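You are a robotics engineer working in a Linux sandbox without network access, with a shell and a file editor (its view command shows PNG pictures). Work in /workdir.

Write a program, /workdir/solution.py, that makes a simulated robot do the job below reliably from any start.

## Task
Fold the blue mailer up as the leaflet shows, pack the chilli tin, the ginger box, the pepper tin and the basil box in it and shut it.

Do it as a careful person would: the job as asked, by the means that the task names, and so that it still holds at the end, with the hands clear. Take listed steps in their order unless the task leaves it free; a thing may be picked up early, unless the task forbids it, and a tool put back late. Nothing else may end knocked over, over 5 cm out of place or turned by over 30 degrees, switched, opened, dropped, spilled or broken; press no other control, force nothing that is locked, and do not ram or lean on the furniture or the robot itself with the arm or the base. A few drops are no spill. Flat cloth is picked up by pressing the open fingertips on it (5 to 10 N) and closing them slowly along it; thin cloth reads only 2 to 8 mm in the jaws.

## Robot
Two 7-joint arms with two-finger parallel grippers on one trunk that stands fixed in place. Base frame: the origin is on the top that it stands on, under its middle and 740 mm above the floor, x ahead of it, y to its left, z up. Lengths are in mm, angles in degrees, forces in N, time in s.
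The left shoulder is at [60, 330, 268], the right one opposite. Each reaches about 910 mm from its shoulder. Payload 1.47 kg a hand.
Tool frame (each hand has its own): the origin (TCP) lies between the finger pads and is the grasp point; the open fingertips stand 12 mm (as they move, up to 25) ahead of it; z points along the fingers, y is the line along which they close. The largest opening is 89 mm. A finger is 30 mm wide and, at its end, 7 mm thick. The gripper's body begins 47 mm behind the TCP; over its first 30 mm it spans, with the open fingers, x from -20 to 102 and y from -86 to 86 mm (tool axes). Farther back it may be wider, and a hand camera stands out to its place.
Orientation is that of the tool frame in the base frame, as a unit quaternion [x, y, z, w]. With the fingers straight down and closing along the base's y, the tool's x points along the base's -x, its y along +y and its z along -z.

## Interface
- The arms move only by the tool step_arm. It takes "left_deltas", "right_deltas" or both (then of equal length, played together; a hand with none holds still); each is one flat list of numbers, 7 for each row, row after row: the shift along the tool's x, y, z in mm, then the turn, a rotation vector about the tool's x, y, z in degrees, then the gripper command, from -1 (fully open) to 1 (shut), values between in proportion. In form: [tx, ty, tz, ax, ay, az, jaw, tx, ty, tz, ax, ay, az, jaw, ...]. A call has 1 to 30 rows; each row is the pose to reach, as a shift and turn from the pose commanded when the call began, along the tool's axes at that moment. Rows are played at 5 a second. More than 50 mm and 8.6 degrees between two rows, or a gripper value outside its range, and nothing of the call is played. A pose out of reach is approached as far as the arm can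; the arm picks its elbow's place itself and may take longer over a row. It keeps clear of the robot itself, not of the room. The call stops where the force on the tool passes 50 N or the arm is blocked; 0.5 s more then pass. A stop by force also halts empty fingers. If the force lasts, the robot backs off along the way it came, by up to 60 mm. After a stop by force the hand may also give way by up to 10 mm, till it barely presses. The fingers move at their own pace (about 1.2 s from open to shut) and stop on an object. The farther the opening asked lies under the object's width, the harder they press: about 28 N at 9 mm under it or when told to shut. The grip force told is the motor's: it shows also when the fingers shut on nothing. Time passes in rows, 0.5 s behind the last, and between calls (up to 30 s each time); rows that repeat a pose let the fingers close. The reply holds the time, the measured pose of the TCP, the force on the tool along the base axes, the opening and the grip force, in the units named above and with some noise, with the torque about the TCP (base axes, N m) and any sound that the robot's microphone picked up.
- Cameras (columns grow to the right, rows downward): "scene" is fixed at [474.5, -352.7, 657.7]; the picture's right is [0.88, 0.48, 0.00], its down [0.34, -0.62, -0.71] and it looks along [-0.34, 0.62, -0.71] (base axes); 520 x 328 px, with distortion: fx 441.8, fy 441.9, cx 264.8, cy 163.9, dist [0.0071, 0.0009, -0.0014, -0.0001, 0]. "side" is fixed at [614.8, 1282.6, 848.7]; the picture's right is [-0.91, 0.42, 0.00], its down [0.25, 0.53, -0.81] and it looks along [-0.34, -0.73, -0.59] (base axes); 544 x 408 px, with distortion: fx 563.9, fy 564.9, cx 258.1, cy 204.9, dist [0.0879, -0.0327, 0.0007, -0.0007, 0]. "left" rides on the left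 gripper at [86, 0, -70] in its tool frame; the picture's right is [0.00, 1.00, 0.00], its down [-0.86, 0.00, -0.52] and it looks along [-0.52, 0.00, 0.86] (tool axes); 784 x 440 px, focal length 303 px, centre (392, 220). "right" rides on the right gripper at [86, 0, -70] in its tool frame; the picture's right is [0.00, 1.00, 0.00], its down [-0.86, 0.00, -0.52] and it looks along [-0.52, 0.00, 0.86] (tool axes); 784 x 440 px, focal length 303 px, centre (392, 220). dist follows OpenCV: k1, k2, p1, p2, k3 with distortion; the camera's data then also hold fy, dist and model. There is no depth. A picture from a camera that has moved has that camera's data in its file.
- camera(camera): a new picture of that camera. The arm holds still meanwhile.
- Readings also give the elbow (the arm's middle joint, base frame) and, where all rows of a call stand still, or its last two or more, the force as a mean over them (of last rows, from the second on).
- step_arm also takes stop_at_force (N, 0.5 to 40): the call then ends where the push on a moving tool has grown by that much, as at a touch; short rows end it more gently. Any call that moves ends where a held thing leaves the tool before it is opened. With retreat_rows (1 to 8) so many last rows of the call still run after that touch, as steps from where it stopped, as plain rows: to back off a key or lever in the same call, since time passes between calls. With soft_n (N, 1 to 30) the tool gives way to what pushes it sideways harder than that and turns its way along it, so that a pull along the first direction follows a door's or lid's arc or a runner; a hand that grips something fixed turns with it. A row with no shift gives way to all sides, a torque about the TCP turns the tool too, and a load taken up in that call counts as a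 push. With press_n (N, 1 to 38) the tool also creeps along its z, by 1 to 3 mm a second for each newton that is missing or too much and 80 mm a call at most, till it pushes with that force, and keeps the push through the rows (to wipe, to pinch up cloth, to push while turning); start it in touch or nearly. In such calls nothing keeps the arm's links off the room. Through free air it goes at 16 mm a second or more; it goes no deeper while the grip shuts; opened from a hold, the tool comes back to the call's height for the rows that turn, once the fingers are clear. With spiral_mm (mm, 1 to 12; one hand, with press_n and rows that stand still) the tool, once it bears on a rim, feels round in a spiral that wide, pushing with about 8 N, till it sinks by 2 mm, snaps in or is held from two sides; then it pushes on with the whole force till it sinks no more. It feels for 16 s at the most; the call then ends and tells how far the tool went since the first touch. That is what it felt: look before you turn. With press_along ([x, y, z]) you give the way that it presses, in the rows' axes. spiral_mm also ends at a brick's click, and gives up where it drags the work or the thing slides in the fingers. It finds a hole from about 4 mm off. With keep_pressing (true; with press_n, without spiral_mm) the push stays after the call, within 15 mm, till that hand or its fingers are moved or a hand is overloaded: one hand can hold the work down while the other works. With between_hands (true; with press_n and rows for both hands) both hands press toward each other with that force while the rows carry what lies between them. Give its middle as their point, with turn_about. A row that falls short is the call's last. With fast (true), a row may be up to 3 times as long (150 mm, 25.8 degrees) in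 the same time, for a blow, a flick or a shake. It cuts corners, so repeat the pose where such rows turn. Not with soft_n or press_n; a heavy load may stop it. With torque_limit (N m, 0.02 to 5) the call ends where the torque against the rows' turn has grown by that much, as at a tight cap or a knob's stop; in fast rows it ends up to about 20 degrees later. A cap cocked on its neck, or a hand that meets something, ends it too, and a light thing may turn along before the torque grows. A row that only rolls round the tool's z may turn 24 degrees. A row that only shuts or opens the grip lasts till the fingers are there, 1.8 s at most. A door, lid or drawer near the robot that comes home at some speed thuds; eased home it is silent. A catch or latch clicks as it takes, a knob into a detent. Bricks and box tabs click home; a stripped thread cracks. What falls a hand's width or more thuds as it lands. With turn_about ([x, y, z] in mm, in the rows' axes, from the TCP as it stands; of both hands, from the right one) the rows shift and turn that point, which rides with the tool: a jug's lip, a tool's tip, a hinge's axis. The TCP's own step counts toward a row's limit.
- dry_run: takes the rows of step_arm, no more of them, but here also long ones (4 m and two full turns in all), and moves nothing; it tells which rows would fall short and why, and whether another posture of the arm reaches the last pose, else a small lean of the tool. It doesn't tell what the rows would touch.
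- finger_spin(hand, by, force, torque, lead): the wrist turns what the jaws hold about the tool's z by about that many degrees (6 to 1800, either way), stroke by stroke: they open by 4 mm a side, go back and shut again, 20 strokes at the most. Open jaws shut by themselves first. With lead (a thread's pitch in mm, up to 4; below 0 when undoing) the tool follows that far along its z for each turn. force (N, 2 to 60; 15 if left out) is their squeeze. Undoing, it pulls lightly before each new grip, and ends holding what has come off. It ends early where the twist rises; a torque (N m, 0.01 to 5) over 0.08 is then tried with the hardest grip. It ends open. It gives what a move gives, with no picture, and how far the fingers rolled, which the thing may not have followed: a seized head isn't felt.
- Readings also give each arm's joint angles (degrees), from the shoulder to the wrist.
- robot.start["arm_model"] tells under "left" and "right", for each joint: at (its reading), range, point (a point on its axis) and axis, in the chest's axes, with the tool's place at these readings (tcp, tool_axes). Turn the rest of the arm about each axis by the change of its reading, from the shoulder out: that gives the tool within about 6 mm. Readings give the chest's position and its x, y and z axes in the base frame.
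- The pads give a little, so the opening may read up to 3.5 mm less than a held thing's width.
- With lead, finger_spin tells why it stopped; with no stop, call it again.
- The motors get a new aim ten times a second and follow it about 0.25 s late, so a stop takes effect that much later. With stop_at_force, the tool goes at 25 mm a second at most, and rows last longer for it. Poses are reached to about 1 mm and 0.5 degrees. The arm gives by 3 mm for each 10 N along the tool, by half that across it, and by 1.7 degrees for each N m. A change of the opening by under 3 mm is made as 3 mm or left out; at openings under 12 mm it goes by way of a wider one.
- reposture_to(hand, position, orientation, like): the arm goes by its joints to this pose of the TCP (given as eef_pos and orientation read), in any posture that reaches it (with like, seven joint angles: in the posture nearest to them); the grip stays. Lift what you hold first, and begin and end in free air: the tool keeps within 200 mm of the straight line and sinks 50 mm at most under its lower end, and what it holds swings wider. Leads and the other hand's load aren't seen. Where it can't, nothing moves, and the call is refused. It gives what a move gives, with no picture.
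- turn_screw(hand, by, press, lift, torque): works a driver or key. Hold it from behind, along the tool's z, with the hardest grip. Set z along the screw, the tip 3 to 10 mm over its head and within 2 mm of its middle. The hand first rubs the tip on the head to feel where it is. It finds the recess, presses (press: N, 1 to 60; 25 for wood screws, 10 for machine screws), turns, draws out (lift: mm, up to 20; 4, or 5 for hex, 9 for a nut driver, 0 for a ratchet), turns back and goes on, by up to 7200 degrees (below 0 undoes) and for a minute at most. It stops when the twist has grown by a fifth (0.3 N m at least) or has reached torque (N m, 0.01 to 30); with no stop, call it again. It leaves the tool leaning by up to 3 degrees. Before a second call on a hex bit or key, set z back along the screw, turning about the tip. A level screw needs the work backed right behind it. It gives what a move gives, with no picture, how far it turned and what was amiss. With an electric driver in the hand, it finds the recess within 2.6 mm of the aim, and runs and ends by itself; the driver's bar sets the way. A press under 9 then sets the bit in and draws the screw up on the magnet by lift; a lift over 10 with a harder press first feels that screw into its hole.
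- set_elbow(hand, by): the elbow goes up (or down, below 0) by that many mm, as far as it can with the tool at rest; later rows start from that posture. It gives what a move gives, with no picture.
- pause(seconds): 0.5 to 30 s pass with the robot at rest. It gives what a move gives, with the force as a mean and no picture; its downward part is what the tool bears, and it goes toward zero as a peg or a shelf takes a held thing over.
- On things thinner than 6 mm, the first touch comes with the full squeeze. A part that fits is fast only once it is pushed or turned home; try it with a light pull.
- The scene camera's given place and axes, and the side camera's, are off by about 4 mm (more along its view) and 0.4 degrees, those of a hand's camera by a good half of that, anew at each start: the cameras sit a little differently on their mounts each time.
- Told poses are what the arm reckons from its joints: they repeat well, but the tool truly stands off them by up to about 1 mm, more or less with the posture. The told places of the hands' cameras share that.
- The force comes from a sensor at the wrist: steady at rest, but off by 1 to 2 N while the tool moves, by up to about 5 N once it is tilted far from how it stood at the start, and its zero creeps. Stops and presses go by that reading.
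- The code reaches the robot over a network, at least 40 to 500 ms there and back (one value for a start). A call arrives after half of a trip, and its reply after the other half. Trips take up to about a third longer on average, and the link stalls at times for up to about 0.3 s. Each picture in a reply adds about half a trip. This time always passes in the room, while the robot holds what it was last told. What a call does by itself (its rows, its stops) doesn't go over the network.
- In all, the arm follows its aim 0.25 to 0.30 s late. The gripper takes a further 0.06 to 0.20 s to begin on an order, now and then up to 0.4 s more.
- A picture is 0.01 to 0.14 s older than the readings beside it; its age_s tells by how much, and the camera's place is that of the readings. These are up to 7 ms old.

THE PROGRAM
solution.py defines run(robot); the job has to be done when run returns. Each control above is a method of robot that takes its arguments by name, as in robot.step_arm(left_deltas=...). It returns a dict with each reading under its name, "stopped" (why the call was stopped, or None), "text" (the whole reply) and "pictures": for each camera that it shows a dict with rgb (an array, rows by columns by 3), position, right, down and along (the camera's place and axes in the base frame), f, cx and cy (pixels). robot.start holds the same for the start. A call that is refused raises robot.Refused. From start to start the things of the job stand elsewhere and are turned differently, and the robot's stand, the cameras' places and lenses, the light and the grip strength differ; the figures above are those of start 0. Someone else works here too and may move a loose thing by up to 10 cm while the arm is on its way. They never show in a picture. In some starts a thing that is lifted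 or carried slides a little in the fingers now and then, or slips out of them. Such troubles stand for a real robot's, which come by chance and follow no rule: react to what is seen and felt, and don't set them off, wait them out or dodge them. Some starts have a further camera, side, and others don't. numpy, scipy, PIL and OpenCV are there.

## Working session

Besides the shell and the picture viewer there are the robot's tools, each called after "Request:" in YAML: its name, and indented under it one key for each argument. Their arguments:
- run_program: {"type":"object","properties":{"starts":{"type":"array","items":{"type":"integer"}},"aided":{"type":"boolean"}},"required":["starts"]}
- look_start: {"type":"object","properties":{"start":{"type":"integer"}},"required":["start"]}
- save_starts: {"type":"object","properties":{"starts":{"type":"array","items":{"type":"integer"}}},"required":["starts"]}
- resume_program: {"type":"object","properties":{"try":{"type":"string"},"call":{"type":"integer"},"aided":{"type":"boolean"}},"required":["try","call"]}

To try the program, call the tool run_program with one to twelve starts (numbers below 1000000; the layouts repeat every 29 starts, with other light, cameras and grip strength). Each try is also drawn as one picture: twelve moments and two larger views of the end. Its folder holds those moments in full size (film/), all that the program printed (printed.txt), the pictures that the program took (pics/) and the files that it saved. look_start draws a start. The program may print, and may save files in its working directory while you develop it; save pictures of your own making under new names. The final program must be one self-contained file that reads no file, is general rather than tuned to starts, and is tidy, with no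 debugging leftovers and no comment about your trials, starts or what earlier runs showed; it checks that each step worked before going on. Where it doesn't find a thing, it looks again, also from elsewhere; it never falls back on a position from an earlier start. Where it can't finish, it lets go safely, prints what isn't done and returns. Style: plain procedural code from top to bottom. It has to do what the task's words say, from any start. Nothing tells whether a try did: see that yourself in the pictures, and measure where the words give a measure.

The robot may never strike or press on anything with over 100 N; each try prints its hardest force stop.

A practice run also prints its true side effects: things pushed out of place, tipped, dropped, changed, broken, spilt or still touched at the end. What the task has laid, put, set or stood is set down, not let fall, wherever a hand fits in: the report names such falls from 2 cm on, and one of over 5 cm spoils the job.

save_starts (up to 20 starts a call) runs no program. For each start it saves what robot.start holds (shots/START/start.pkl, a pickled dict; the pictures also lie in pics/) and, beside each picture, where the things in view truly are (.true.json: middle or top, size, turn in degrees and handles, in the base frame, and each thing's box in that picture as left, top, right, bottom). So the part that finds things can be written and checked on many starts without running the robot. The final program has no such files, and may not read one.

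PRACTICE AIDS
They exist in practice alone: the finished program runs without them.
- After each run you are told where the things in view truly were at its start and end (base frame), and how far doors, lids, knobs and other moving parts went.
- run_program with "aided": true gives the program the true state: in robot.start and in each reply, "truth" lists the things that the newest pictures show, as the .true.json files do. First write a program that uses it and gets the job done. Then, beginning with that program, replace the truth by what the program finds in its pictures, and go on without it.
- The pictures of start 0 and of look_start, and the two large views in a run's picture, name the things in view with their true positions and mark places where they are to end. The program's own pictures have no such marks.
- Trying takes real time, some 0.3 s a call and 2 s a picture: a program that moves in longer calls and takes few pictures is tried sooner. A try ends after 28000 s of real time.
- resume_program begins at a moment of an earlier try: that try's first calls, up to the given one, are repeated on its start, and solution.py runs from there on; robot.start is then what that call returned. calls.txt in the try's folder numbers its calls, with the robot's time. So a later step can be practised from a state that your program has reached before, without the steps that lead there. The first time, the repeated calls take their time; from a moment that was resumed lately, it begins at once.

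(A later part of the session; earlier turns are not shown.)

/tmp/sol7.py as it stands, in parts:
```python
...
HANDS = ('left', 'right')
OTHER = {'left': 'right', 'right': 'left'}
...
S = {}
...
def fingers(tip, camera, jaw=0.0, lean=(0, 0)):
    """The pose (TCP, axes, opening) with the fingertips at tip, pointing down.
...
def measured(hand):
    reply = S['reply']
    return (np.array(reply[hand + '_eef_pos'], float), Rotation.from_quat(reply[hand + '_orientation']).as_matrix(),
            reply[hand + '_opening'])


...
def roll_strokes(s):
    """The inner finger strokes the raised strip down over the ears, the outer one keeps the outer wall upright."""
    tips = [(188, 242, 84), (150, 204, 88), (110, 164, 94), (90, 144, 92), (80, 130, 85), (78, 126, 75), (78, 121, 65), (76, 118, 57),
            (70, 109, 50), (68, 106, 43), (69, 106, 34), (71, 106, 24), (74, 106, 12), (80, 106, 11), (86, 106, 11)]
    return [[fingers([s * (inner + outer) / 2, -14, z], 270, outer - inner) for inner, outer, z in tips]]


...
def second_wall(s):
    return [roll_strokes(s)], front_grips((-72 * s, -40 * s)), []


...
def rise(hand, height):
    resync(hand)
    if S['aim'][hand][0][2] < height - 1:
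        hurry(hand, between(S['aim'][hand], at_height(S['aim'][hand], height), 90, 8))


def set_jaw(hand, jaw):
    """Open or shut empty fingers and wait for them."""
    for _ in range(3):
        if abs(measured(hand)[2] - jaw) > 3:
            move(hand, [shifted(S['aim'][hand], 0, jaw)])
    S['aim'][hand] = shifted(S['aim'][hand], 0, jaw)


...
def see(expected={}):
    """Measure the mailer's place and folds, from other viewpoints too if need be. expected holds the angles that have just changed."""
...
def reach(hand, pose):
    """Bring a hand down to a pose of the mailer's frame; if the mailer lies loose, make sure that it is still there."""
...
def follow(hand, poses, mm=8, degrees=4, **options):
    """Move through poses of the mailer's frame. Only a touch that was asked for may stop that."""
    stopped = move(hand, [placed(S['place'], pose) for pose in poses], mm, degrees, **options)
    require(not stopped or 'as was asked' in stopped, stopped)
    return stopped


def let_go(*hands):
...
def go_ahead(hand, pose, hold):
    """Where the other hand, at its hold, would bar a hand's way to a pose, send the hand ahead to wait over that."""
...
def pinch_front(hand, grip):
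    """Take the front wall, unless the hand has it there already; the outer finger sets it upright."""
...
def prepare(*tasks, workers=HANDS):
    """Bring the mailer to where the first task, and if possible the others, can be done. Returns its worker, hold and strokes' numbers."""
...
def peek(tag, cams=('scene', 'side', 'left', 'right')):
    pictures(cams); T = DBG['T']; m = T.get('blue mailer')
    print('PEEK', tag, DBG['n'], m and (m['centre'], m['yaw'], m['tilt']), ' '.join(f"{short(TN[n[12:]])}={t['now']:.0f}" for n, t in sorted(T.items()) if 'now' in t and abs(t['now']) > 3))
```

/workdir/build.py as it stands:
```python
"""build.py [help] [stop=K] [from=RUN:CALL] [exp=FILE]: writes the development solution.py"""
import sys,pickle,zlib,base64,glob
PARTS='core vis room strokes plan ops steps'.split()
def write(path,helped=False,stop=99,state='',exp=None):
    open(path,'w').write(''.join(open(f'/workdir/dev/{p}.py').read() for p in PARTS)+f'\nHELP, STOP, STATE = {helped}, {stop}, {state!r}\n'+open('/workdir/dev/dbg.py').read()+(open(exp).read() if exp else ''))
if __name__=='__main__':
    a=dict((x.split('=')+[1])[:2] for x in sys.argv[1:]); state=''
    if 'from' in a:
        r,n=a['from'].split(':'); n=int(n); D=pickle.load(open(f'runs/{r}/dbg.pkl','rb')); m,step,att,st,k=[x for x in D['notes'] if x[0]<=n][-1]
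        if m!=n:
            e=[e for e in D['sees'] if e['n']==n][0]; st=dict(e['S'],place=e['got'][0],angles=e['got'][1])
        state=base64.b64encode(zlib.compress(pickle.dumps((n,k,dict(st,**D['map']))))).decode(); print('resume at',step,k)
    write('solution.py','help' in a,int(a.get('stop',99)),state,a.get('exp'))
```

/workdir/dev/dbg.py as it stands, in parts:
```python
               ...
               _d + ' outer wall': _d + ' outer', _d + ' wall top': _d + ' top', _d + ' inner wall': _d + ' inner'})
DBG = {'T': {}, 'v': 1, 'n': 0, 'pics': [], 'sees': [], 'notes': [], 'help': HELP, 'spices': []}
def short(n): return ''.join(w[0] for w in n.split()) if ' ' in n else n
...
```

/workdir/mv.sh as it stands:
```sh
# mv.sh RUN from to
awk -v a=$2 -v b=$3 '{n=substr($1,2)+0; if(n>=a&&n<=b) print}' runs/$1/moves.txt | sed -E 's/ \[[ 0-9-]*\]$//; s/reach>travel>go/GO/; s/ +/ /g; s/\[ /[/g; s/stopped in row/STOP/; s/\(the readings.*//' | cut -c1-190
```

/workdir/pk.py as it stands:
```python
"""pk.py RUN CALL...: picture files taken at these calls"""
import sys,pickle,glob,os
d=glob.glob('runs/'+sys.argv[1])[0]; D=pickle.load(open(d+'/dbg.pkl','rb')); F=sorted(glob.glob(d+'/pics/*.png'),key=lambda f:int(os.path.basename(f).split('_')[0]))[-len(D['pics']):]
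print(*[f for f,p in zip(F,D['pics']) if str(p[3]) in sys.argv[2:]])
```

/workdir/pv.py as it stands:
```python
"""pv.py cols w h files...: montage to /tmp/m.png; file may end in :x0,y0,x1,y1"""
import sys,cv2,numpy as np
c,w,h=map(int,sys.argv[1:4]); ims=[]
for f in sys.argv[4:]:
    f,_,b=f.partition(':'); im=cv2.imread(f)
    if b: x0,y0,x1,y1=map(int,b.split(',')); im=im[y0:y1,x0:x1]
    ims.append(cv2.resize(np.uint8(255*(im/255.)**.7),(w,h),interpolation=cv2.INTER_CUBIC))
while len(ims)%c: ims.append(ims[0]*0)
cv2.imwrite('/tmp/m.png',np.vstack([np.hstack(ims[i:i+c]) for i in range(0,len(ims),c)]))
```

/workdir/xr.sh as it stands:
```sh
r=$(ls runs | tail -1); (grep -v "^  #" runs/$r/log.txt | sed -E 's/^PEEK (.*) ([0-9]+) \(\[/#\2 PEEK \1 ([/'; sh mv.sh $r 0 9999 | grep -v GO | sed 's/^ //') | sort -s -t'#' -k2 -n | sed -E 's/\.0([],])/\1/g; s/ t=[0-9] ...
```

Request:
resume_program:
  try: "048_start0"
  call: 371
  aided: true

```text
start 0: the program ran to its end; ended at 562 s after 22 calls; force stops 0; side effects: parcel right back ear is still touched; parcel left side is still touched; parcel left inner is still touched; parcel right front ear is still touched; picture: runs/050_start0/film.png
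truly, at the start (base frame, mm): blue mailer middle [214.0, 170.0, 2.0], turned 56.0 degrees; chilli tin middle [342.0, 600.0, 15.0], turned 97.0 degrees; blue mailer inside top [211.0, 172.0, 3.0], turned 56.0 degrees; ginger box middle [262.0, 590.0, 15.0], turned 97.0 degrees; pepper tin middle [183.0, 580.0, 15.0], turned 97.0 degrees; basil box middle [103.0, 570.0, 15.0], turned 97.0 degrees; green napkin middle [203.0, 836.0, 18.0], its own corners [[233.0, 820.0, 1.0], [243.0, 941.0, 10.0], [107.0, 831.0, 51.0], [133.0, 759.0, 1.0]], 30% lying open; blue checked towel middle [-76.0, 843.0, 16.0], its own corners [[58.0, 832.0, 1.0], [13.0, 906.0, 5.0], [-216.0, 831.0, 3.0], [-114.0, 706.0, 1.0]], 30% lying open; white parts tray middle [223.0, 585.0, 6.0], turned 97.0 degrees; blue mailer front wall middle [291.0, 119.0, 2.0], turned to 0.0 degrees (shut 90.0, open 0.0); blue mailer right front ear middle [361.0, 226.0, 2.0], turned to -0.0 degrees (shut 90.0, open 0.0); blue mailer left front ear middle [220.0, 13.0, 2.0], turned to -0.0 degrees (shut 90.0, open 0.0); blue mailer right outer wall middle [289.0, 283.0, 2.0], turned to 0.0 degrees (shut 90.0, open 0.0); blue mailer right wall top middle [308.0, 312.0, 2.0], turned to 0.0 degrees (shut 90.0, open 0.0); blue mailer left outer wall middle [139.0, 58.0, 2.0], turned to 0.0 degrees (shut 90.0, open 0.0); blue mailer right inner wall middle [327.0, 340.0, 2.0], turned to 0.0 degrees (shut 90.0, open 0.0)
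truly, at the end (base frame, mm): blue mailer middle [322.0, 135.0, 2.0], turned 78.0 degrees; chilli tin middle [342.0, 600.0, 15.0], turned 97.0 degrees; blue mailer inside top [319.0, 135.0, 3.0], turned 78.0 degrees; ginger box middle [262.0, 590.0, 15.0], turned 97.0 degrees; pepper tin middle [183.0, 580.0, 15.0], turned 97.0 degrees; basil box middle [103.0, 570.0, 15.0], turned 97.0 degrees; blue mailer left inner wall middle [305.0, 49.0, 38.0], turned to 95.6 degrees (shut 90.0, open 0.0); blue mailer left outer wall middle [302.0, 33.0, 33.0], turned to 89.0 degrees (shut 90.0, open 0.0); blue mailer left front ear middle [335.0, 30.0, 31.0], turned to 89.5 degrees (shut 90.0, open 0.0); blue mailer left wall top middle [302.0, 36.0, 66.0], turned to 65.6 degrees (shut 90.0, open 0.0); blue mailer left back ear middle [270.0, 43.0, 31.0], turned to 89.5 degrees (shut 90.0, open 0.0); blue mailer right front ear middle [376.0, 228.0, 31.0], turned to 85.5 degrees (shut 90.0, open 0.0); blue mailer right back ear middle [310.0, 243.0, 31.0], turned to 81.5 degrees (shut 90.0, open 0.0); blue mailer right outer wall middle [350.0, 267.0, 2.0], turned to 0.6 degrees (shut 90.0, open 0.0); blue mailer right lid wing middle [287.0, 260.0, 125.0], turned to 0.3 degrees (shut 90.0, open 0.0); blue mailer right wall top middle [357.0, 301.0, 2.0], turned to -0.2 degrees (shut 90.0, open 0.0)
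truly, parts that move: blue mailer front wall turns from 90 (shut) to 0 (open) degrees: 0 at the start, 0 to 92.2 on the way, 92.2 at the end; blue mailer right front ear turns from 90 (shut) to 0 (open) degrees: -0 at the start, -0 to 86.5 on the way, 85.5 at the end; blue mailer left front ear turns from 90 (shut) to 0 (open) degrees: -0 at the start, -0 to 89.6 on the way, 89.5 at the end; blue mailer right outer wall turns from 90 (shut) to 0 (open) degrees: 0 at the start, 0 to 0.6 on the way, 0.6 at the end; blue mailer right wall top turns from 90 (shut) to 0 (open) degrees: 0 at the start, -0.2 to 0 on the way, -0.2 at the end; blue mailer left outer wall turns from 90 (shut) to 0 (open) degrees: 0 at the start, 0 to 90 on the way, 89 at the end; blue mailer right inner wall turns from 90 (shut) to 0 (open) degrees: 0 at the start, 0 to 0.2 on the way, 0.2 at the end; blue mailer right back ear turns from 90 (shut) to 0 (open) degrees: 82.3 at the start, 81.5 to 82.3 on the way, 81.5 at the end
```

```bash
cd /workdir; sh xr.sh | sed -E 's/lbe=.*lfe=[0-9]+//; s/rbe=.*//; s/oF \[[^]]*\]//'
```

```text
end 393 561.5 1
#374 r tip [-117.4 -13.8 91.6] F [-1.6 -0.9 0.3]  op 53.6 
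#375 r tip [-89.3 -14. 12.1] F [0.1 -0.1 1.4]  op 32.0 
#376 PEEK 12 ([323, 135, 2], 78, 0)  li=83 lo=89 lt=75 
#377 r tip [-94.8 -14. 11. ] F [2.1 0.4 -0.7]  op 20.4 
#378 PEEK 14 ([323, 135, 2], 78, 0)  li=95 lo=89 lt=74 
#379 r tip [-96.4 -14.5 11.4] F [2.9 -0.5 -0.1]  op 16.0 g4 
#380 PEEK 14 11 ([323, 135, 2], 78, 0)  li=101 lo=89 lt=72 
#381 r tip [-99.3 -14.1 10.4] F [0.2 -1. -0.1]  op 10.0 
#382 PEEK 9 11 ([323, 135, 2], 78, 0)  li=111 lo=90 lt=69 
#383 r tip [-99.3 -14.2 11.3] F [0.4 -0.4 -0.2]  op 10.0 STOP 2 (right hand): the held thing left the tool 
#384 r tip [-99.3 -14.2 11.4] F [-0.1 -0.4 -0.2]  op 10.0 
#385 PEEK 9 11 ([322, 135, 2], 78, 0)  li=110 lo=90 lt=69 
#386 r tip [-99.8 -13.3 3.4] F [-0.2 -0.2 -0.1]  op 9.2 g4 
#387 PEEK 9 4 ([322, 135, 2], 78, 0)  li=111 lo=90 lt=69 
#388 r tip [-98.8 -14.2 4.1] F [0.4 -1.4 0. ]  op 12.4 
#389 PEEK 12 4 ([322, 135, 2], 78, 0)  li=110 lo=90 lt=68 
#390 r tip [-97.5 -13.8 4.2] F [0.2 -0.4 0.4]  op 15.6 
#391 PEEK 15 4 ([322, 135, 2], 78, 0)  li=107 lo=90 lt=68 
#392 r tip [-90. -13.6 6.2] F [-0.4 -0.9 0.5]  op 29.6 
#393 PEEK 30 6 ([322, 135, 2], 78, 0)  li=96 lo=89 lt=66 
```

```bash
cd /workdir && cat > dev/x1.py <<'E'
def main():
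    hand = [h for h in HANDS if not S['hold'][h]][0]; s = S['first side']
    tips = [(188, 242, 76), (160, 214, 76), (135, 189, 83), (112, 166, 88), (95, 143, 86), (85, 133, 79), (80, 122, 70), (76, 118, 61),
            (72, 114, 53), (69, 111, 44), (68, 110, 35), (70, 107, 24), (74, 106, 12), (80, 106, 11), (86, 106, 11)]
    stroke = [fingers([s * (inner + outer) / 2, -14, z], 270, outer - inner) for inner, outer, z in tips]
    reach(hand, stroke[0])
    follow(hand, stroke[:4], 20)
    follow(hand, stroke[4:13], 6); peek('12', [hand])
    follow(hand, stroke[13:], 6); peek('14', [hand])
    for jaw, z in ((9, 11), (9, 11), (3, 11), (9, 11), (9, 4), (12, 4), (15, 4), (30, 6)):
        if jaw == 3 and measured(hand)[2] < 11.5: continue
        follow(hand, [fingers([s * min(105 - jaw / 2, 100), -14, z], 270, jaw)] * 2, 3); peek(f'{jaw} {z}', [hand])
E
python build.py help from=048_start0:371 exp=dev/x1.py
```

```text
resume at roll_first_wall 8
```

Request:
resume_program:
  try: "048_start0"
  call: 371
  aided: true

```text
start 0: the program ran to its end; ended at 562 s after 23 calls; force stops 0; side effects: parcel right back ear is still touched; parcel left side is still touched; parcel left inner is still touched; parcel right front ear is still touched; picture: runs/051_start0/film.png
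truly, at the start (base frame, mm): blue mailer middle [214.0, 170.0, 2.0], turned 56.0 degrees; chilli tin middle [342.0, 600.0, 15.0], turned 97.0 degrees; blue mailer inside top [211.0, 172.0, 3.0], turned 56.0 degrees; ginger box middle [262.0, 590.0, 15.0], turned 97.0 degrees; pepper tin middle [183.0, 580.0, 15.0], turned 97.0 degrees; basil box middle [103.0, 570.0, 15.0], turned 97.0 degrees; green napkin middle [203.0, 836.0, 18.0], its own corners [[233.0, 820.0, 1.0], [243.0, 941.0, 10.0], [107.0, 831.0, 51.0], [133.0, 759.0, 1.0]], 30% lying open; blue checked towel middle [-76.0, 843.0, 16.0], its own corners [[58.0, 832.0, 1.0], [13.0, 906.0, 5.0], [-216.0, 831.0, 3.0], [-114.0, 706.0, 1.0]], 30% lying open; white parts tray middle [223.0, 585.0, 6.0], turned 97.0 degrees; blue mailer front wall middle [291.0, 119.0, 2.0], turned to 0.0 degrees (shut 90.0, open 0.0); blue mailer right front ear middle [361.0, 226.0, 2.0], turned to -0.0 degrees (shut 90.0, open 0.0); blue mailer left front ear middle [220.0, 13.0, 2.0], turned to -0.0 degrees (shut 90.0, open 0.0); blue mailer right outer wall middle [289.0, 283.0, 2.0], turned to 0.0 degrees (shut 90.0, open 0.0); blue mailer right wall top middle [308.0, 312.0, 2.0], turned to 0.0 degrees (shut 90.0, open 0.0); blue mailer left outer wall middle [139.0, 58.0, 2.0], turned to 0.0 degrees (shut 90.0, open 0.0); blue mailer right inner wall middle [327.0, 340.0, 2.0], turned to 0.0 degrees (shut 90.0, open 0.0)
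truly, at the end (base frame, mm): blue mailer middle [322.0, 134.0, 2.0], turned 78.0 degrees; chilli tin middle [342.0, 600.0, 15.0], turned 97.0 degrees; blue mailer inside top [318.0, 134.0, 3.0], turned 78.0 degrees; ginger box middle [262.0, 590.0, 15.0], turned 97.0 degrees; pepper tin middle [183.0, 580.0, 15.0], turned 97.0 degrees; basil box middle [103.0, 570.0, 15.0], turned 97.0 degrees; blue mailer left inner wall middle [303.0, 39.0, 36.0], turned to 109.7 degrees (shut 90.0, open 0.0); blue mailer left outer wall middle [302.0, 32.0, 33.0], turned to 89.9 degrees (shut 90.0, open 0.0); blue mailer left front ear middle [335.0, 29.0, 31.0], turned to 89.6 degrees (shut 90.0, open 0.0); blue mailer left wall top middle [302.0, 35.0, 66.0], turned to 69.2 degrees (shut 90.0, open 0.0); blue mailer right front ear middle [375.0, 227.0, 31.0], turned to 84.4 degrees (shut 90.0, open 0.0); blue mailer left back ear middle [270.0, 42.0, 31.0], turned to 89.6 degrees (shut 90.0, open 0.0); blue mailer right back ear middle [310.0, 243.0, 31.0], turned to 80.5 degrees (shut 90.0, open 0.0); blue mailer right outer wall middle [349.0, 266.0, 2.0], turned to 0.3 degrees (shut 90.0, open 0.0); blue mailer right lid wing middle [287.0, 259.0, 125.0], turned to 0.3 degrees (shut 90.0, open 0.0); blue mailer right wall top middle [356.0, 300.0, 2.0], turned to -0.2 degrees (shut 90.0, open 0.0)
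truly, parts that move: blue mailer front wall turns from 90 (shut) to 0 (open) degrees: 0 at the start, 0 to 92.2 on the way, 92.2 at the end; blue mailer right front ear turns from 90 (shut) to 0 (open) degrees: -0 at the start, -0 to 86.5 on the way, 84.4 at the end; blue mailer left front ear turns from 90 (shut) to 0 (open) degrees: -0 at the start, -0 to 89.6 on the way, 89.6 at the end; blue mailer right outer wall turns from 90 (shut) to 0 (open) degrees: 0 at the start, 0 to 0.3 on the way, 0.3 at the end; blue mailer right wall top turns from 90 (shut) to 0 (open) degrees: 0 at the start, -0.2 to 0 on the way, -0.2 at the end; blue mailer left outer wall turns from 90 (shut) to 0 (open) degrees: 0 at the start, 0 to 90 on the way, 89.9 at the end; blue mailer right inner wall turns from 90 (shut) to 0 (open) degrees: 0 at the start, 0 to 0.2 on the way, 0.2 at the end; blue mailer right back ear turns from 90 (shut) to 0 (open) degrees: 82.3 at the start, 80.5 to 82.3 on the way, 80.5 at the end
```

```bash
cd /workdir; sh xr.sh | sed -E 's/lbe=.*lfe=[0-9]+//; s/rbe=.*//; s/oF \[[^]]*\]//'
```

```text
end 394 562.1 1
#374 r tip [-138.8 -13.6 87.6] F [-1.7 -0.8 -0.2]  op 53.6 
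#375 r tip [-88.2 -15.5 22.2] F [-7.8 0.7 19. ]  op 41.6 g18 
#376 PEEK 12 ([323, 135, 2], 78, 0)  li=101 lo=90 lt=72 
#377 r tip [-88.5 -15.6 21.7] F [5.2 -0.7 12.2]  op 41.2 g18 
#378 PEEK 14 ([323, 135, 2], 78, 0)  li=102 lo=90 lt=72 
#379 r tip [-89.6 -15.6 21.9] F [10.5 -0. 11.6]  op 41.6 g18 
#380 PEEK 9 11 ([322, 134, 2], 78, 0)  li=102 lo=90 lt=72 
#381 r tip [-89.7 -15.7 21.8] F [10.2 0. 12.3]  op 41.6 g18 
#382 PEEK 9 11 ([322, 134, 2], 78, 0)  li=102 lo=90 lt=72 
#383 r tip [-89.8 -15.7 21.8] F [10.3 0. 11.4]  op 41.6 g18 
#384 PEEK 3 11 ([322, 134, 2], 78, 0)  li=102 lo=90 lt=72 
#385 r tip [-90.3 -15.4 21.8] F [11.2 -0.8 11.4]  op 41.6 g18 
#386 PEEK 9 11 ([322, 134, 2], 78, 0)  li=103 lo=90 lt=71 
#387 r tip [-89.9 -15.6 17.3] F [9.8 -0.3 15.1]  op 43.2 g19 
#388 PEEK 9 4 ([322, 134, 2], 78, 0)  li=103 lo=90 lt=71 
#389 r tip [-89.9 -15.6 15.9] F [8.7 -0.6 14.2]  op 43.6 g20 
#390 PEEK 12 4 ([322, 134, 2], 78, 0)  li=104 lo=90 lt=71 
#391 r tip [-90. -15.5 15.5] F [6.4 -0.3 14.1]  op 43.2 g19 
#392 PEEK 15 4 ([322, 134, 2], 78, 0)  li=105 lo=90 lt=70 
#393 r tip [-90.6 -15.5 14.1] F [-8.4 0.3 17.2]  op 42.4 g19 
#394 PEEK 30 6 ([322, 134, 2], 78, 0)  li=110 lo=90 lt=69 
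```

```bash
cd /workdir && python pv.py 2 700 393 $(python pk.py 051_start0 376 394) && ls runs/051_start0/film | head -20
```

```text
00_537s.png
01_537s.png
02_537s.png
03_537s.png
04_537s.png
05_537s.png
06_562s.png
07_562s.png
08_562s.png
09_562s.png
10_562s.png
11_562s.png
```

View /tmp/m.png

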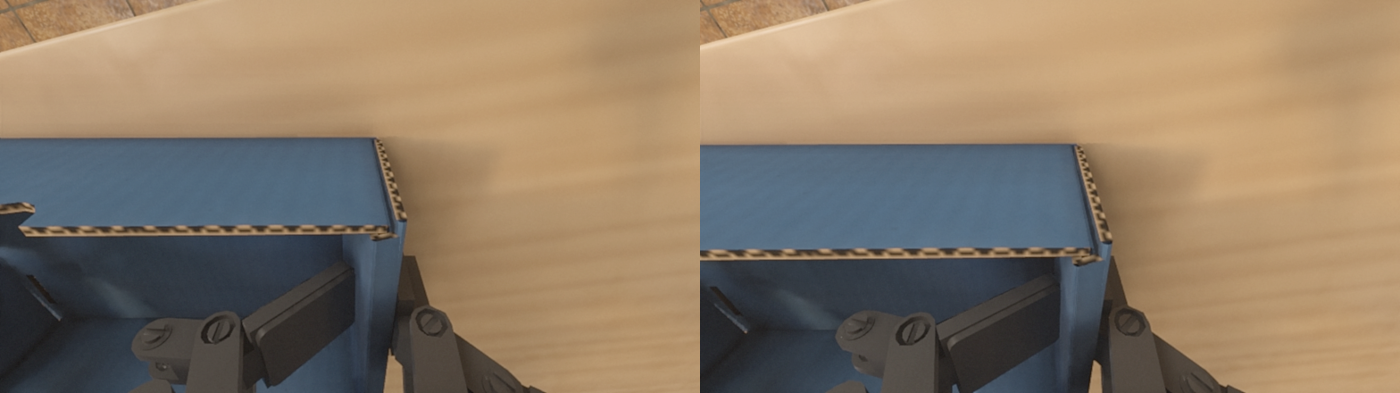

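```bash
cd /workdir && cat > dev/x1.py <<'E'
def main():
    hand = [h for h in HANDS if not S['hold'][h]][0]; s = S['first side']
    Q = lambda u, z: fingers([s * u, -14, z], 270)
    P = lambda i, o, z, lean=0: fingers([s * (i + o) / 2, -14, z], 270, o - i, (s * lean, 0))
    reach(hand, Q(185, 80))
    follow(hand, [Q(*w) for w in ((150,82),(125,86),(105,88))], 15); peek('105', [hand])
    follow(hand, [Q(*w) for w in ((92,86),(84,80),(79,72))], 6); peek('79', [hand])
    for w in ((77,64),(76,58),(74,52)):
        follow(hand, [Q(*w)], 4); peek(str(w), [hand])
    follow(hand, [Q(*w) for w in ((77,64),(79,72),(84,80),(105,95),(130,110))], 10); peek('off', [hand, 'scene'])
    set_jaw(hand, 50)
    follow(hand, [P(*w) for w in ((150,200,110),(150,200,80),(120,170,80))], 15)
    for w in ((100,150,80),(85,133,76),(75,122,68),(70,116,60),(64,108,56),(64,106,48),(69,106,38),(73,106,28),(76,106,12),(86,106,11),(96,105,11),(96,105,11),(96,105,4),(90,105,4)):
        follow(hand, [P(*w)], 6); peek(str(w), [hand])
E
python build.py help from=048_start0:371 exp=dev/x1.py
```

```text
resume at roll_first_wall 8
```

Request:
resume_program:
  try: "048_start0"
  call: 371
  aided: true

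```text
start 0: the program ran to its end; ended at 580 s after 46 calls; force stops 0; side effects: parcel right back ear is still touched; parcel left side is still touched; parcel left inner is still touched; parcel right front ear is still touched; picture: runs/052_start0/film.png
truly, at the start (base frame, mm): blue mailer middle [214.0, 170.0, 2.0], turned 56.0 degrees; chilli tin middle [342.0, 600.0, 15.0], turned 97.0 degrees; blue mailer inside top [211.0, 172.0, 3.0], turned 56.0 degrees; ginger box middle [262.0, 590.0, 15.0], turned 97.0 degrees; pepper tin middle [183.0, 580.0, 15.0], turned 97.0 degrees; basil box middle [103.0, 570.0, 15.0], turned 97.0 degrees; green napkin middle [203.0, 836.0, 18.0], its own corners [[233.0, 820.0, 1.0], [243.0, 941.0, 10.0], [107.0, 831.0, 51.0], [133.0, 759.0, 1.0]], 30% lying open; blue checked towel middle [-76.0, 843.0, 16.0], its own corners [[58.0, 832.0, 1.0], [13.0, 906.0, 5.0], [-216.0, 831.0, 3.0], [-114.0, 706.0, 1.0]], 30% lying open; white parts tray middle [223.0, 585.0, 6.0], turned 97.0 degrees; blue mailer front wall middle [291.0, 119.0, 2.0], turned to 0.0 degrees (shut 90.0, open 0.0); blue mailer right front ear middle [361.0, 226.0, 2.0], turned to -0.0 degrees (shut 90.0, open 0.0); blue mailer left front ear middle [220.0, 13.0, 2.0], turned to -0.0 degrees (shut 90.0, open 0.0); blue mailer right outer wall middle [289.0, 283.0, 2.0], turned to 0.0 degrees (shut 90.0, open 0.0); blue mailer right wall top middle [308.0, 312.0, 2.0], turned to 0.0 degrees (shut 90.0, open 0.0); blue mailer left outer wall middle [139.0, 58.0, 2.0], turned to 0.0 degrees (shut 90.0, open 0.0); blue mailer right inner wall middle [327.0, 340.0, 2.0], turned to 0.0 degrees (shut 90.0, open 0.0)
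truly, at the end (base frame, mm): blue mailer middle [322.0, 134.0, 2.0], turned 78.0 degrees; chilli tin middle [342.0, 600.0, 15.0], turned 97.0 degrees; blue mailer inside top [318.0, 134.0, 3.0], turned 78.0 degrees; ginger box middle [262.0, 590.0, 15.0], turned 97.0 degrees; pepper tin middle [183.0, 580.0, 15.0], turned 97.0 degrees; basil box middle [103.0, 570.0, 15.0], turned 97.0 degrees; blue mailer left inner wall middle [304.0, 42.0, 36.0], turned to 106.5 degrees (shut 90.0, open 0.0); blue mailer left outer wall middle [302.0, 32.0, 33.0], turned to 89.7 degrees (shut 90.0, open 0.0); blue mailer left front ear middle [335.0, 29.0, 31.0], turned to 89.6 degrees (shut 90.0, open 0.0); blue mailer left wall top middle [302.0, 35.0, 66.0], turned to 67.0 degrees (shut 90.0, open 0.0); blue mailer left back ear middle [270.0, 42.0, 31.0], turned to 89.6 degrees (shut 90.0, open 0.0); blue mailer right front ear middle [376.0, 227.0, 31.0], turned to 84.4 degrees (shut 90.0, open 0.0); blue mailer right back ear middle [310.0, 243.0, 31.0], turned to 80.5 degrees (shut 90.0, open 0.0); blue mailer right outer wall middle [349.0, 266.0, 2.0], turned to 0.5 degrees (shut 90.0, open 0.0); blue mailer right lid wing middle [287.0, 259.0, 125.0], turned to 0.2 degrees (shut 90.0, open 0.0); blue mailer right wall top middle [356.0, 300.0, 2.0], turned to -0.2 degrees (shut 90.0, open 0.0)
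truly, parts that move: blue mailer front wall turns from 90 (shut) to 0 (open) degrees: 0 at the start, 0 to 92.2 on the way, 92.2 at the end; blue mailer right front ear turns from 90 (shut) to 0 (open) degrees: -0 at the start, -0 to 86.5 on the way, 84.4 at the end; blue mailer left front ear turns from 90 (shut) to 0 (open) degrees: -0 at the start, -0 to 89.6 on the way, 89.6 at the end; blue mailer right outer wall turns from 90 (shut) to 0 (open) degrees: 0 at the start, 0 to 0.5 on the way, 0.5 at the end; blue mailer right wall top turns from 90 (shut) to 0 (open) degrees: 0 at the start, -0.2 to 0 on the way, -0.2 at the end; blue mailer left outer wall turns from 90 (shut) to 0 (open) degrees: 0 at the start, 0 to 90 on the way, 89.7 at the end; blue mailer right inner wall turns from 90 (shut) to 0 (open) degrees: 0 at the start, 0 to 0.2 on the way, 0.2 at the end; blue mailer right back ear turns from 90 (shut) to 0 (open) degrees: 82.3 at the start, 80.5 to 82.3 on the way, 80.5 at the end
```

```bash
cd /workdir; sh xr.sh | sed -E 's/lbe=.*lfe=[0-9]+//; s/rbe=.*//; s/oF \[[^]]*\]//'
```

```text
end 417 579.2 1
#374 r tip [-105.2 -13.6 88.1] F [-2.2 -0.1 0.5]  op 0.0 g20 
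#375 PEEK 105 ([323, 135, 2], 78, 0)  li=22 lo=79 lt=29 
#376 r tip [-79. -14.2 73.5] F [-2.7 -0.2 3.3]  op 0.0 g20 
#377 PEEK 79 ([323, 135, 2], 78, 0)  li=37 lo=87 lt=48 
#378 r tip [-75.7 -14.5 66.7] F [-3.2 0.2 5.4]  op 0.0 g20 
#379 PEEK (77, 64) ([323, 135, 2], 78, 0)  li=37 lo=88 lt=61 
#380 r tip [-74.2 -14.6 62.1] F [-2.2 -0.9 5.6]  op 0.0 g20 
#381 PEEK (76, 58) ([323, 135, 2], 78, 0)  li=38 lo=89 lt=70 
#382 r tip [-71.4 -14.2 55.6] F [-0.7 -0.4 5.3]  op 0.0 g20 
#383 PEEK (74, 52) ([323, 135, 2], 78, 0)  li=46 lo=89 lt=74 
#384 r tip [-130.3 -14.3 109.9] F [-0.6 -0.4 0.2]  op 0.0 g20 
#386 PEEK off ([323, 135, 2], 78, 0)  li=22 lo=51 lt=38 
#387 r set_jaw tip [-130. -14.3 111.2] F [-0.7 -0.6 0.1]  op 49.6 
#388 r tip [-145.2 -14. 80.2] F [-0.9 -0.8 1. ]  op 49.6 
#389 r tip [-124.7 -13.9 80.4] F [-1.2 -0.2 0.7]  op 49.6 
#390 PEEK (100, 150, 80) ([323, 135, 2], 78, 0)  li=25 lo=77 lt=48 
#391 r tip [-109.2 -13.9 76.6] F [-1.6 -1. 0.8]  op 49.6 
#392 PEEK (85, 133, 76) ([323, 135, 2], 78, 0)  li=27 lo=86 lt=52 
#393 r tip [-98.8 -13.8 68.7] F [-1.3 -0.9 1.2]  op 46.4 
#394 PEEK (75, 122, 68) ([323, 135, 2], 78, 0)  li=32 lo=88 lt=61 
#395 r tip [-92.3 -14.3 61.1] F [-1.2 -0.1 2.6]  op 46.8 
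#396 PEEK (70, 116, 60) ([323, 135, 2], 78, 0)  li=36 lo=88 lt=67 
#397 r tip [-86. -14.3 56.7] F [-1.3 -1.3 2.5]  op 44.4 
#398 PEEK (64, 108, 56) ([323, 135, 2], 78, 0)  li=40 lo=89 lt=68 
#399 r tip [-85. -14.3 50.8] F [-2.7 0.3 4.7]  op 43.2 
#400 PEEK (64, 106, 48) ([323, 135, 2], 78, 0)  li=46 lo=89 lt=71 
#401 r tip [-86.6 -14.6 41. ] F [-1.6 -0.9 4.6]  op 38.0 
#402 PEEK (69, 106, 38) ([323, 135, 2], 78, 0)  li=64 lo=89 lt=73 
#403 r tip [-88.8 -14. 28.5] F [0.2 -0.9 2.2]  op 33.2 
#404 PEEK (73, 106, 28) ([323, 135, 2], 78, 0)  li=75 lo=89 lt=73 
#405 r tip [-91.4 -14.3 11.5] F [0.3 -1.1 0.1]  op 28.4 
#406 PEEK (76, 106, 12) ([323, 135, 2], 78, 0)  li=88 lo=89 lt=74 
#407 r tip [-95.9 -14.3 11.4] F [1.2 0.3 -0.3]  op 20.8 
#408 PEEK (86, 106, 11) ([323, 135, 2], 78, 0)  li=96 lo=89 lt=74 
#409 r tip [-100.1 -14.5 11.6] F [1.8 -1.5 0. ]  op 10.8 g3 
#410 PEEK (96, 105, 11) ([322, 134, 2], 78, 0)  li=110 lo=90 lt=69 
#411 r tip [-99.8 -13.7 11.2] F [0.2 -1. 0.5]  op 16.0 
#412 PEEK (96, 105, 11) ([322, 134, 2], 78, 0)  li=105 lo=90 lt=68 
#413 r tip [-100.8 -14.5 4.1] F [-0.8 -1.1 2.4]  op 9.6 STOP 2 (right hand): the held thing left the tool 
#414 r tip [-100.9 -14.4 4.1] F [-0. -0.9 0.4]  op 9.6 
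#415 PEEK (96, 105, 4) ([322, 134, 2], 78, 0)  li=112 lo=90 lt=68 
#416 r tip [-97.5 -14.1 4.4] F [-2.6 -0.8 1.6]  op 16.0 
#417 PEEK (90, 105, 4) ([322, 134, 2], 78, 0)  li=106 lo=90 lt=67 
```

```bash
cd /workdir && cat > dev/x1.py <<'E'
def main():
    s = S['first side']
    let_go(*HANDS); rise('left', 150); see({'front': 80, 'back': 77})
    hand, hold, _ = prepare(second_wall(s))
    go_ahead(hand, roll_strokes(s)[0][0], hold)
    pinch_front(OTHER[hand], hold)
    P = lambda i, o, z, lean=0: fingers([s * (i + o) / 2, -14, z], 270, o - i, (s * lean, 0))
    reach(hand, P(188,242,84))
    follow(hand, [P(*w) for w in ((150,204,88),(110,164,94),(90,144,92))], 20)
    follow(hand, [P(*w) for w in ((78,128,85),(72,122,76),(69,118,66),(66,112,57),(66,106,48))], 6); peek('a')
    follow(hand, [P(*w) for w in ((69,106,38),(72,106,28),(74,106,12))], 6); peek('b')
    follow(hand, [P(*w) for w in ((80,106,11),(86,106,11),(92,106,11),(99,99,11),(99,99,11),(99,99,11))], 6); peek('c')
    follow(hand, [P(*w) for w in ((96,105,11),(96,105,11),(96,105,11),(96,105,4))], 3); peek('d')
    follow(hand, [P(*w) for w in ((93,107,6),(93,107,6),(80,120,6),(80,120,6))], 3); peek('e')
    rise(hand, 150); let_go(*HANDS); peek('f')
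E
python build.py help from=048_start0:371 exp=dev/x1.py
```

```text
resume at roll_first_wall 8
```

Request:
resume_program:
  try: "048_start0"
  call: 371
  aided: true

```text
start 0: the program ran to its end; ended at 542 s after 7 calls; force stops 0; side effects: none; picture: runs/053_start0/film.png
truly, at the start (base frame, mm): blue mailer middle [214.0, 170.0, 2.0], turned 56.0 degrees; chilli tin middle [342.0, 600.0, 15.0], turned 97.0 degrees; blue mailer inside top [211.0, 172.0, 3.0], turned 56.0 degrees; ginger box middle [262.0, 590.0, 15.0], turned 97.0 degrees; pepper tin middle [183.0, 580.0, 15.0], turned 97.0 degrees; basil box middle [103.0, 570.0, 15.0], turned 97.0 degrees; green napkin middle [203.0, 836.0, 18.0], its own corners [[233.0, 820.0, 1.0], [243.0, 941.0, 10.0], [107.0, 831.0, 51.0], [133.0, 759.0, 1.0]], 30% lying open; blue checked towel middle [-76.0, 843.0, 16.0], its own corners [[58.0, 832.0, 1.0], [13.0, 906.0, 5.0], [-216.0, 831.0, 3.0], [-114.0, 706.0, 1.0]], 30% lying open; white parts tray middle [223.0, 585.0, 6.0], turned 97.0 degrees; blue mailer front wall middle [291.0, 119.0, 2.0], turned to 0.0 degrees (shut 90.0, open 0.0); blue mailer right front ear middle [361.0, 226.0, 2.0], turned to -0.0 degrees (shut 90.0, open 0.0); blue mailer left front ear middle [220.0, 13.0, 2.0], turned to -0.0 degrees (shut 90.0, open 0.0); blue mailer right outer wall middle [289.0, 283.0, 2.0], turned to 0.0 degrees (shut 90.0, open 0.0); blue mailer right wall top middle [308.0, 312.0, 2.0], turned to 0.0 degrees (shut 90.0, open 0.0); blue mailer left outer wall middle [139.0, 58.0, 2.0], turned to 0.0 degrees (shut 90.0, open 0.0); blue mailer right inner wall middle [327.0, 340.0, 2.0], turned to 0.0 degrees (shut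 90.0, open 0.0)
truly, at the end (base frame, mm): blue mailer middle [321.0, 135.0, 2.0], turned 79.0 degrees; chilli tin middle [342.0, 600.0, 15.0], turned 97.0 degrees; blue mailer inside top [317.0, 136.0, 3.0], turned 79.0 degrees; ginger box middle [262.0, 590.0, 15.0], turned 97.0 degrees; pepper tin middle [183.0, 580.0, 15.0], turned 97.0 degrees; basil box middle [103.0, 570.0, 15.0], turned 97.0 degrees; blue mailer right lid wing middle [252.0, 267.0, 121.0], turned to 0.3 degrees (shut 90.0, open 0.0); blue mailer left front ear middle [340.0, 28.0, 36.0], turned to 85.5 degrees (shut 90.0, open 0.0); blue mailer front wall middle [387.0, 122.0, 32.0], turned to 80.2 degrees (shut 90.0, open 0.0); blue mailer right back ear middle [300.0, 246.0, 37.0], turned to 81.5 degrees (shut 90.0, open 0.0); blue mailer right front ear middle [380.0, 227.0, 36.0], turned to 86.2 degrees (shut 90.0, open 0.0); blue mailer left inner wall middle [290.0, -18.0, 81.0], turned to 17.9 degrees (shut 90.0, open 0.0); blue mailer lid middle [230.0, 154.0, 120.0], turned to -1.3 degrees (shut 90.0, open 0.0); blue mailer left wall top middle [291.0, -13.0, 48.0], turned to 22.0 degrees (shut 90.0, open 0.0); blue mailer left outer wall middle [296.0, 11.0, 23.0], turned to 42.8 degrees (shut 90.0, open 0.0); blue mailer right outer wall middle [347.0, 268.0, 2.0], turned to 0.1 degrees (shut 90.0, open 0.0)
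truly, parts that move: blue mailer front wall turns from 90 (shut) to 0 (open) degrees: 0 at the start, 0 to 92.2 on the way, 80.2 at the end; blue mailer right front ear turns from 90 (shut) to 0 (open) degrees: -0 at the start, -0 to 86.5 on the way, 86.2 at the end; blue mailer left front ear turns from 90 (shut) to 0 (open) degrees: -0 at the start, -0 to 88.2 on the way, 85.5 at the end; blue mailer right outer wall turns from 90 (shut) to 0 (open) degrees: 0 at the start, 0 to 0.1 on the way, 0.1 at the end; blue mailer right wall top turns from 90 (shut) to 0 (open) degrees: 0 at the start, -0.2 to 0 on the way, -0.2 at the end; blue mailer left outer wall turns from 90 (shut) to 0 (open) degrees: 0 at the start, 0 to 42.8 on the way, 42.8 at the end; blue mailer right inner wall turns from 90 (shut) to 0 (open) degrees: 0 at the start, 0 to 0.2 on the way, 0.2 at the end; blue mailer right back ear turns from 90 (shut) to 0 (open) degrees: 82.3 at the start, 81.5 to 82.3 on the way, 81.5 at the end
```

```bash
cd /workdir; sh xr.sh | sed -E 's/rbe=.*//' | tail -24
```

```text
Traceback (most recent call last):
  File "solution.py", line 1800, in run
    main()
    ~~~~^^
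  File "solution.py", line 1811, in main
    let_go(*HANDS); rise('left', 150); see({'front': 80, 'back': 77})
                                       ~~~^^^^^^^^^^^^^^^^^^^^^^^^^^^
  File "solution.py", line 1150, in see
    place, angles, sure = audit(views, expected, place, angles, sure)  # DEV
                          ~~~~~^^^^^^^^^^^^^^^^^^^^^^^^^^^^^^^^^^^^^^
  File "solution.py", line 1768, in audit
    DBG['sees'].append(dict(pics=list(range(len(DBG['pics']) - len(views), len(DBG['pics']))), S=small(), expected=expected, truth=T, n=DBG['n'], step=DBG['step'], got=(p
                                                                                                                                                       ~~~^^^^^^^^
KeyError: 'step'
end 378 541.1 2
#373 l let_go tip [102.1 3.2 56.5] F [1.1 -0.6 0.3] oF [-0.6 -0.5 -0.1] op 20.0 
#374 l rise tip [102. 3.3 123.6] F [0.6 -0.6 -0.1] oF [-0.6 -0.3 -0.1] op 20.0 
```

```bash
cd /workdir && sed -i "s/DBG = {'T': {}, /DBG = {'T': {}, 'step': '', /" dev/dbg.py && python build.py help from=048_start0:371 exp=dev/x1.py
```

```text
resume at roll_first_wall 8
```

Request:
resume_program:
  try: "048_start0"
  call: 371
  aided: true

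```text
start 0: the program ran to its end; ended at 621 s after 73 calls; force stops 0; side effects: none; picture: runs/054_start0/film.png
truly, at the start (base frame, mm): blue mailer middle [214.0, 170.0, 2.0], turned 56.0 degrees; chilli tin middle [342.0, 600.0, 15.0], turned 97.0 degrees; blue mailer inside top [211.0, 172.0, 3.0], turned 56.0 degrees; ginger box middle [262.0, 590.0, 15.0], turned 97.0 degrees; pepper tin middle [183.0, 580.0, 15.0], turned 97.0 degrees; basil box middle [103.0, 570.0, 15.0], turned 97.0 degrees; green napkin middle [203.0, 836.0, 18.0], its own corners [[233.0, 820.0, 1.0], [243.0, 941.0, 10.0], [107.0, 831.0, 51.0], [133.0, 759.0, 1.0]], 30% lying open; blue checked towel middle [-76.0, 843.0, 16.0], its own corners [[58.0, 832.0, 1.0], [13.0, 906.0, 5.0], [-216.0, 831.0, 3.0], [-114.0, 706.0, 1.0]], 30% lying open; white parts tray middle [223.0, 585.0, 6.0], turned 97.0 degrees; blue mailer front wall middle [291.0, 119.0, 2.0], turned to 0.0 degrees (shut 90.0, open 0.0); blue mailer right front ear middle [361.0, 226.0, 2.0], turned to -0.0 degrees (shut 90.0, open 0.0); blue mailer left front ear middle [220.0, 13.0, 2.0], turned to -0.0 degrees (shut 90.0, open 0.0); blue mailer right outer wall middle [289.0, 283.0, 2.0], turned to 0.0 degrees (shut 90.0, open 0.0); blue mailer right wall top middle [308.0, 312.0, 2.0], turned to 0.0 degrees (shut 90.0, open 0.0); blue mailer left outer wall middle [139.0, 58.0, 2.0], turned to 0.0 degrees (shut 90.0, open 0.0); blue mailer right inner wall middle [327.0, 340.0, 2.0], turned to 0.0 degrees (shut 90.0, open 0.0)
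truly, at the end (base frame, mm): blue mailer middle [319.0, 132.0, 2.0], turned 79.0 degrees; chilli tin middle [342.0, 600.0, 15.0], turned 97.0 degrees; blue mailer inside top [315.0, 132.0, 3.0], turned 79.0 degrees; ginger box middle [262.0, 590.0, 15.0], turned 97.0 degrees; pepper tin middle [183.0, 580.0, 15.0], turned 97.0 degrees; basil box middle [103.0, 570.0, 15.0], turned 97.0 degrees; blue mailer left inner wall middle [296.0, 11.0, 79.0], turned to 61.2 degrees (shut 90.0, open 0.0); blue mailer right front ear middle [377.0, 224.0, 36.0], turned to 86.1 degrees (shut 90.0, open 0.0); blue mailer left wall top middle [292.0, -10.0, 54.0], turned to 23.5 degrees (shut 90.0, open 0.0); blue mailer left lid wing middle [205.0, 36.0, 121.0], turned to 0.1 degrees (shut 90.0, open 0.0); blue mailer left front ear middle [339.0, 24.0, 36.0], turned to 85.5 degrees (shut 90.0, open 0.0); blue mailer front wall middle [385.0, 119.0, 32.0], turned to 80.2 degrees (shut 90.0, open 0.0); blue mailer left back ear middle [258.0, 38.0, 38.0], turned to 82.5 degrees (shut 90.0, open 0.0); blue mailer left outer wall middle [296.0, 11.0, 26.0], turned to 50.7 degrees (shut 90.0, open 0.0); blue mailer lid middle [227.0, 149.0, 120.0], turned to -0.7 degrees (shut 90.0, open 0.0); blue mailer right back ear middle [297.0, 242.0, 38.0], turned to 81.4 degrees (shut 90.0, open 0.0)
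truly, parts that move: blue mailer front wall turns from 90 (shut) to 0 (open) degrees: 0 at the start, 0 to 92.2 on the way, 80.2 at the end; blue mailer right front ear turns from 90 (shut) to 0 (open) degrees: -0 at the start, -0 to 86.5 on the way, 86.1 at the end; blue mailer left front ear turns from 90 (shut) to 0 (open) degrees: -0 at the start, -0 to 90 on the way, 85.5 at the end; blue mailer right outer wall turns from 90 (shut) to 0 (open) degrees: 0 at the start, 0 to 0.9 on the way, 0.6 at the end; blue mailer right wall top turns from 90 (shut) to 0 (open) degrees: 0 at the start, -0.2 to 0 on the way, -0.2 at the end; blue mailer left outer wall turns from 90 (shut) to 0 (open) degrees: 0 at the start, 0 to 90.4 on the way, 50.7 at the end; blue mailer right inner wall turns from 90 (shut) to 0 (open) degrees: 0 at the start, 0 to 0.2 on the way, 0.2 at the end; blue mailer right back ear turns from 90 (shut) to 0 (open) degrees: 82.3 at the start, 81.4 to 82.3 on the way, 81.4 at the end
```

```bash
cd /workdir; sh xr.sh | sed -E 's/rbe=.*//' | tail -24
```

```text
#412 r tip [-93.4 -15.1 17.7] F [-0.2 2.4 22.1] oF [-3.6 0.4 4.4] op 44.0 g12 
#416 PEEK d ([321, 134, 2], 79, 0) back=74 front=90 lbe=89 lfe=90 li=104 lo=89 lt=28 
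#417 r tip [-92.4 -15. 17.2] F [-1.3 -0.2 2.6] oF [-0.3 -0.1 1.7] op 46.0 g4 STOP 4 (right hand): the held thing left the tool 
#418 r tip [-92.7 -15.1 16.7] F [-1.9 -0.5 3.5] oF [-0.1 0.2 0.3] op 45.6 g4 STOP 7 (right hand): the held thing left the tool 
#419 r tip [-92.6 -15.2 15.9] F [-1.1 -0.3 2.8] oF [-0.5 -0.2 0.2] op 46.0 g5 STOP 7 (right hand): the held thing left the tool 
#420 r tip [-93. -15.3 16.2] F [-0.7 -0. 4. ] oF [-0.2 -0.9 -0.1] op 45.6 g4 STOP 7 (right hand): the held thing left the tool 
#421 r tip [-92.8 -15.1 15.7] F [-0.3 -0.5 2.7] oF [-1.2 0.4 2.2] op 46.0 g3 STOP 7 (right hand): the held thing left the tool 
#422 r tip [-93.7 -15.5 15.7] F [-0.3 -0.4 2.9] oF [-1. 0.5 1.3] op 45.6 g4 STOP 7 (right hand): the held thing left the tool 
#423 r tip [-93.3 -15.5 14.9] F [-0.3 -0.4 4.1] oF [-1. -0.1 -0.1] op 46.0 g3 STOP 7 (right hand): the held thing left the tool 
#424 r tip [-93.9 -15.3 14.9] F [-0.2 -0.9 3.9] oF [-0.6 -0.8 -0.2] op 46.0 g4 STOP 7 (right hand): the held thing left the tool 
#425 r tip [-94.2 -15.3 14.9] F [0. -0.6 3.8] oF [-1.4 -0.2 0.5] op 45.6 g4 STOP 7 (right hand): the held thing left the tool 
#426 r tip [-94.3 -14.9 14.2] F [-0.9 -0.6 5.4] oF [-0.7 -0.4 0.1] op 46.4 g3 STOP 7 (right hand): the held thing left the tool 
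#427 r tip [-94.6 -15. 13.9] F [0.2 -0.7 3.2] oF [-1.4 0. 0.4] op 46.0 g4 STOP 6 (right hand): the held thing left the tool 
#428 r tip [-94.9 -14.9 13.5] F [0.2 -0.9 3.2] oF [-1.9 0.3 1.6] op 46.4 g4 STOP 6 (right hand): the held thing left the tool 
#429 r tip [-95.3 -15. 13.7] F [-0.2 -0.9 3.6] oF [-1.3 -0.6 0.2] op 46.4 g5 STOP 6 (right hand): the held thing left the tool 
#430 r tip [-95.3 -14.6 13. ] F [-0.1 -0.9 3.2] oF [-0.6 -0.5 0.1] op 46.8 g5 STOP 6 (right hand): the held thing left the tool 
#431 r tip [-95.2 -14.7 12.7] F [0.7 -0.6 2.3] oF [-1.4 -0.1 0. ] op 46.8 g5 STOP 6 (right hand): the held thing left the tool 
#432 r tip [-95.7 -14.7 12.4] F [3.7 0. 9.5] oF [-1.5 -0.2 0.3] op 45.6 g4 
#436 PEEK e ([320, 131, 2], 79, 0) back=78 front=90 lbe=89 lfe=90 li=104 lo=89 lt=38 
#437 r rise tip [-102.8 -13.7 113.2] F [-1.2 -1.3 -1.4] oF [1.4 -0.8 1.2] op 40.8 STOP 2 (right hand): the held thing left the tool 
#438 r rise tip [-95.6 -14.7 125.1] F [-0.7 -0.7 -0.1] oF [0.7 -0.2 0.6] op 39.2 
#439 l let_go tip [67.7 -89.9 30.4] F [0.6 -0.5 -0.1] oF [-0.7 -0.7 0. ] op 71.6 
#440 l let_go>rise tip [67.1 -89.4 105.6] F [0.6 -0.8 -0.5] oF [-0.6 -0.8 0.1] op 71.6 
#444 PEEK f ([319, 132, 2], 79, 0) front=80 lbe=82 lfe=86 li=61 lo=51 lt=24 
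```

```bash
cd /workdir && sh xr.sh | sed -E 's/rbe=.*//' | head -34 | tail -12; python pv.py 2 700 393 $(python pk.py 054_start0 400 401 405 406)
```

```text
#417 r tip [-92.4 -15. 17.2] F [-1.3 -0.2 2.6] oF [-0.3 -0.1 1.7] op 46.0 g4 STOP 4 (right hand): the held thing left the tool 
#418 r tip [-92.7 -15.1 16.7] F [-1.9 -0.5 3.5] oF [-0.1 0.2 0.3] op 45.6 g4 STOP 7 (right hand): the held thing left the tool 
#419 r tip [-92.6 -15.2 15.9] F [-1.1 -0.3 2.8] oF [-0.5 -0.2 0.2] op 46.0 g5 STOP 7 (right hand): the held thing left the tool 
#420 r tip [-93. -15.3 16.2] F [-0.7 -0. 4. ] oF [-0.2 -0.9 -0.1] op 45.6 g4 STOP 7 (right hand): the held thing left the tool 
#421 r tip [-92.8 -15.1 15.7] F [-0.3 -0.5 2.7] oF [-1.2 0.4 2.2] op 46.0 g3 STOP 7 (right hand): the held thing left the tool 
#422 r tip [-93.7 -15.5 15.7] F [-0.3 -0.4 2.9] oF [-1. 0.5 1.3] op 45.6 g4 STOP 7 (right hand): the held thing left the tool 
#423 r tip [-93.3 -15.5 14.9] F [-0.3 -0.4 4.1] oF [-1. -0.1 -0.1] op 46.0 g3 STOP 7 (right hand): the held thing left the tool 
#424 r tip [-93.9 -15.3 14.9] F [-0.2 -0.9 3.9] oF [-0.6 -0.8 -0.2] op 46.0 g4 STOP 7 (right hand): the held thing left the tool 
#425 r tip [-94.2 -15.3 14.9] F [0. -0.6 3.8] oF [-1.4 -0.2 0.5] op 45.6 g4 STOP 7 (right hand): the held thing left the tool 
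#426 r tip [-94.3 -14.9 14.2] F [-0.9 -0.6 5.4] oF [-0.7 -0.4 0.1] op 46.4 g3 STOP 7 (right hand): the held thing left the tool 
#427 r tip [-94.6 -15. 13.9] F [0.2 -0.7 3.2] oF [-1.4 0. 0.4] op 46.0 g4 STOP 6 (right hand): the held thing left the tool 
#428 r tip [-94.9 -14.9 13.5] F [0.2 -0.9 3.2] oF [-1.9 0.3 1.6] op 46.4 g4 STOP 6 (right hand): the held thing left the tool 
```

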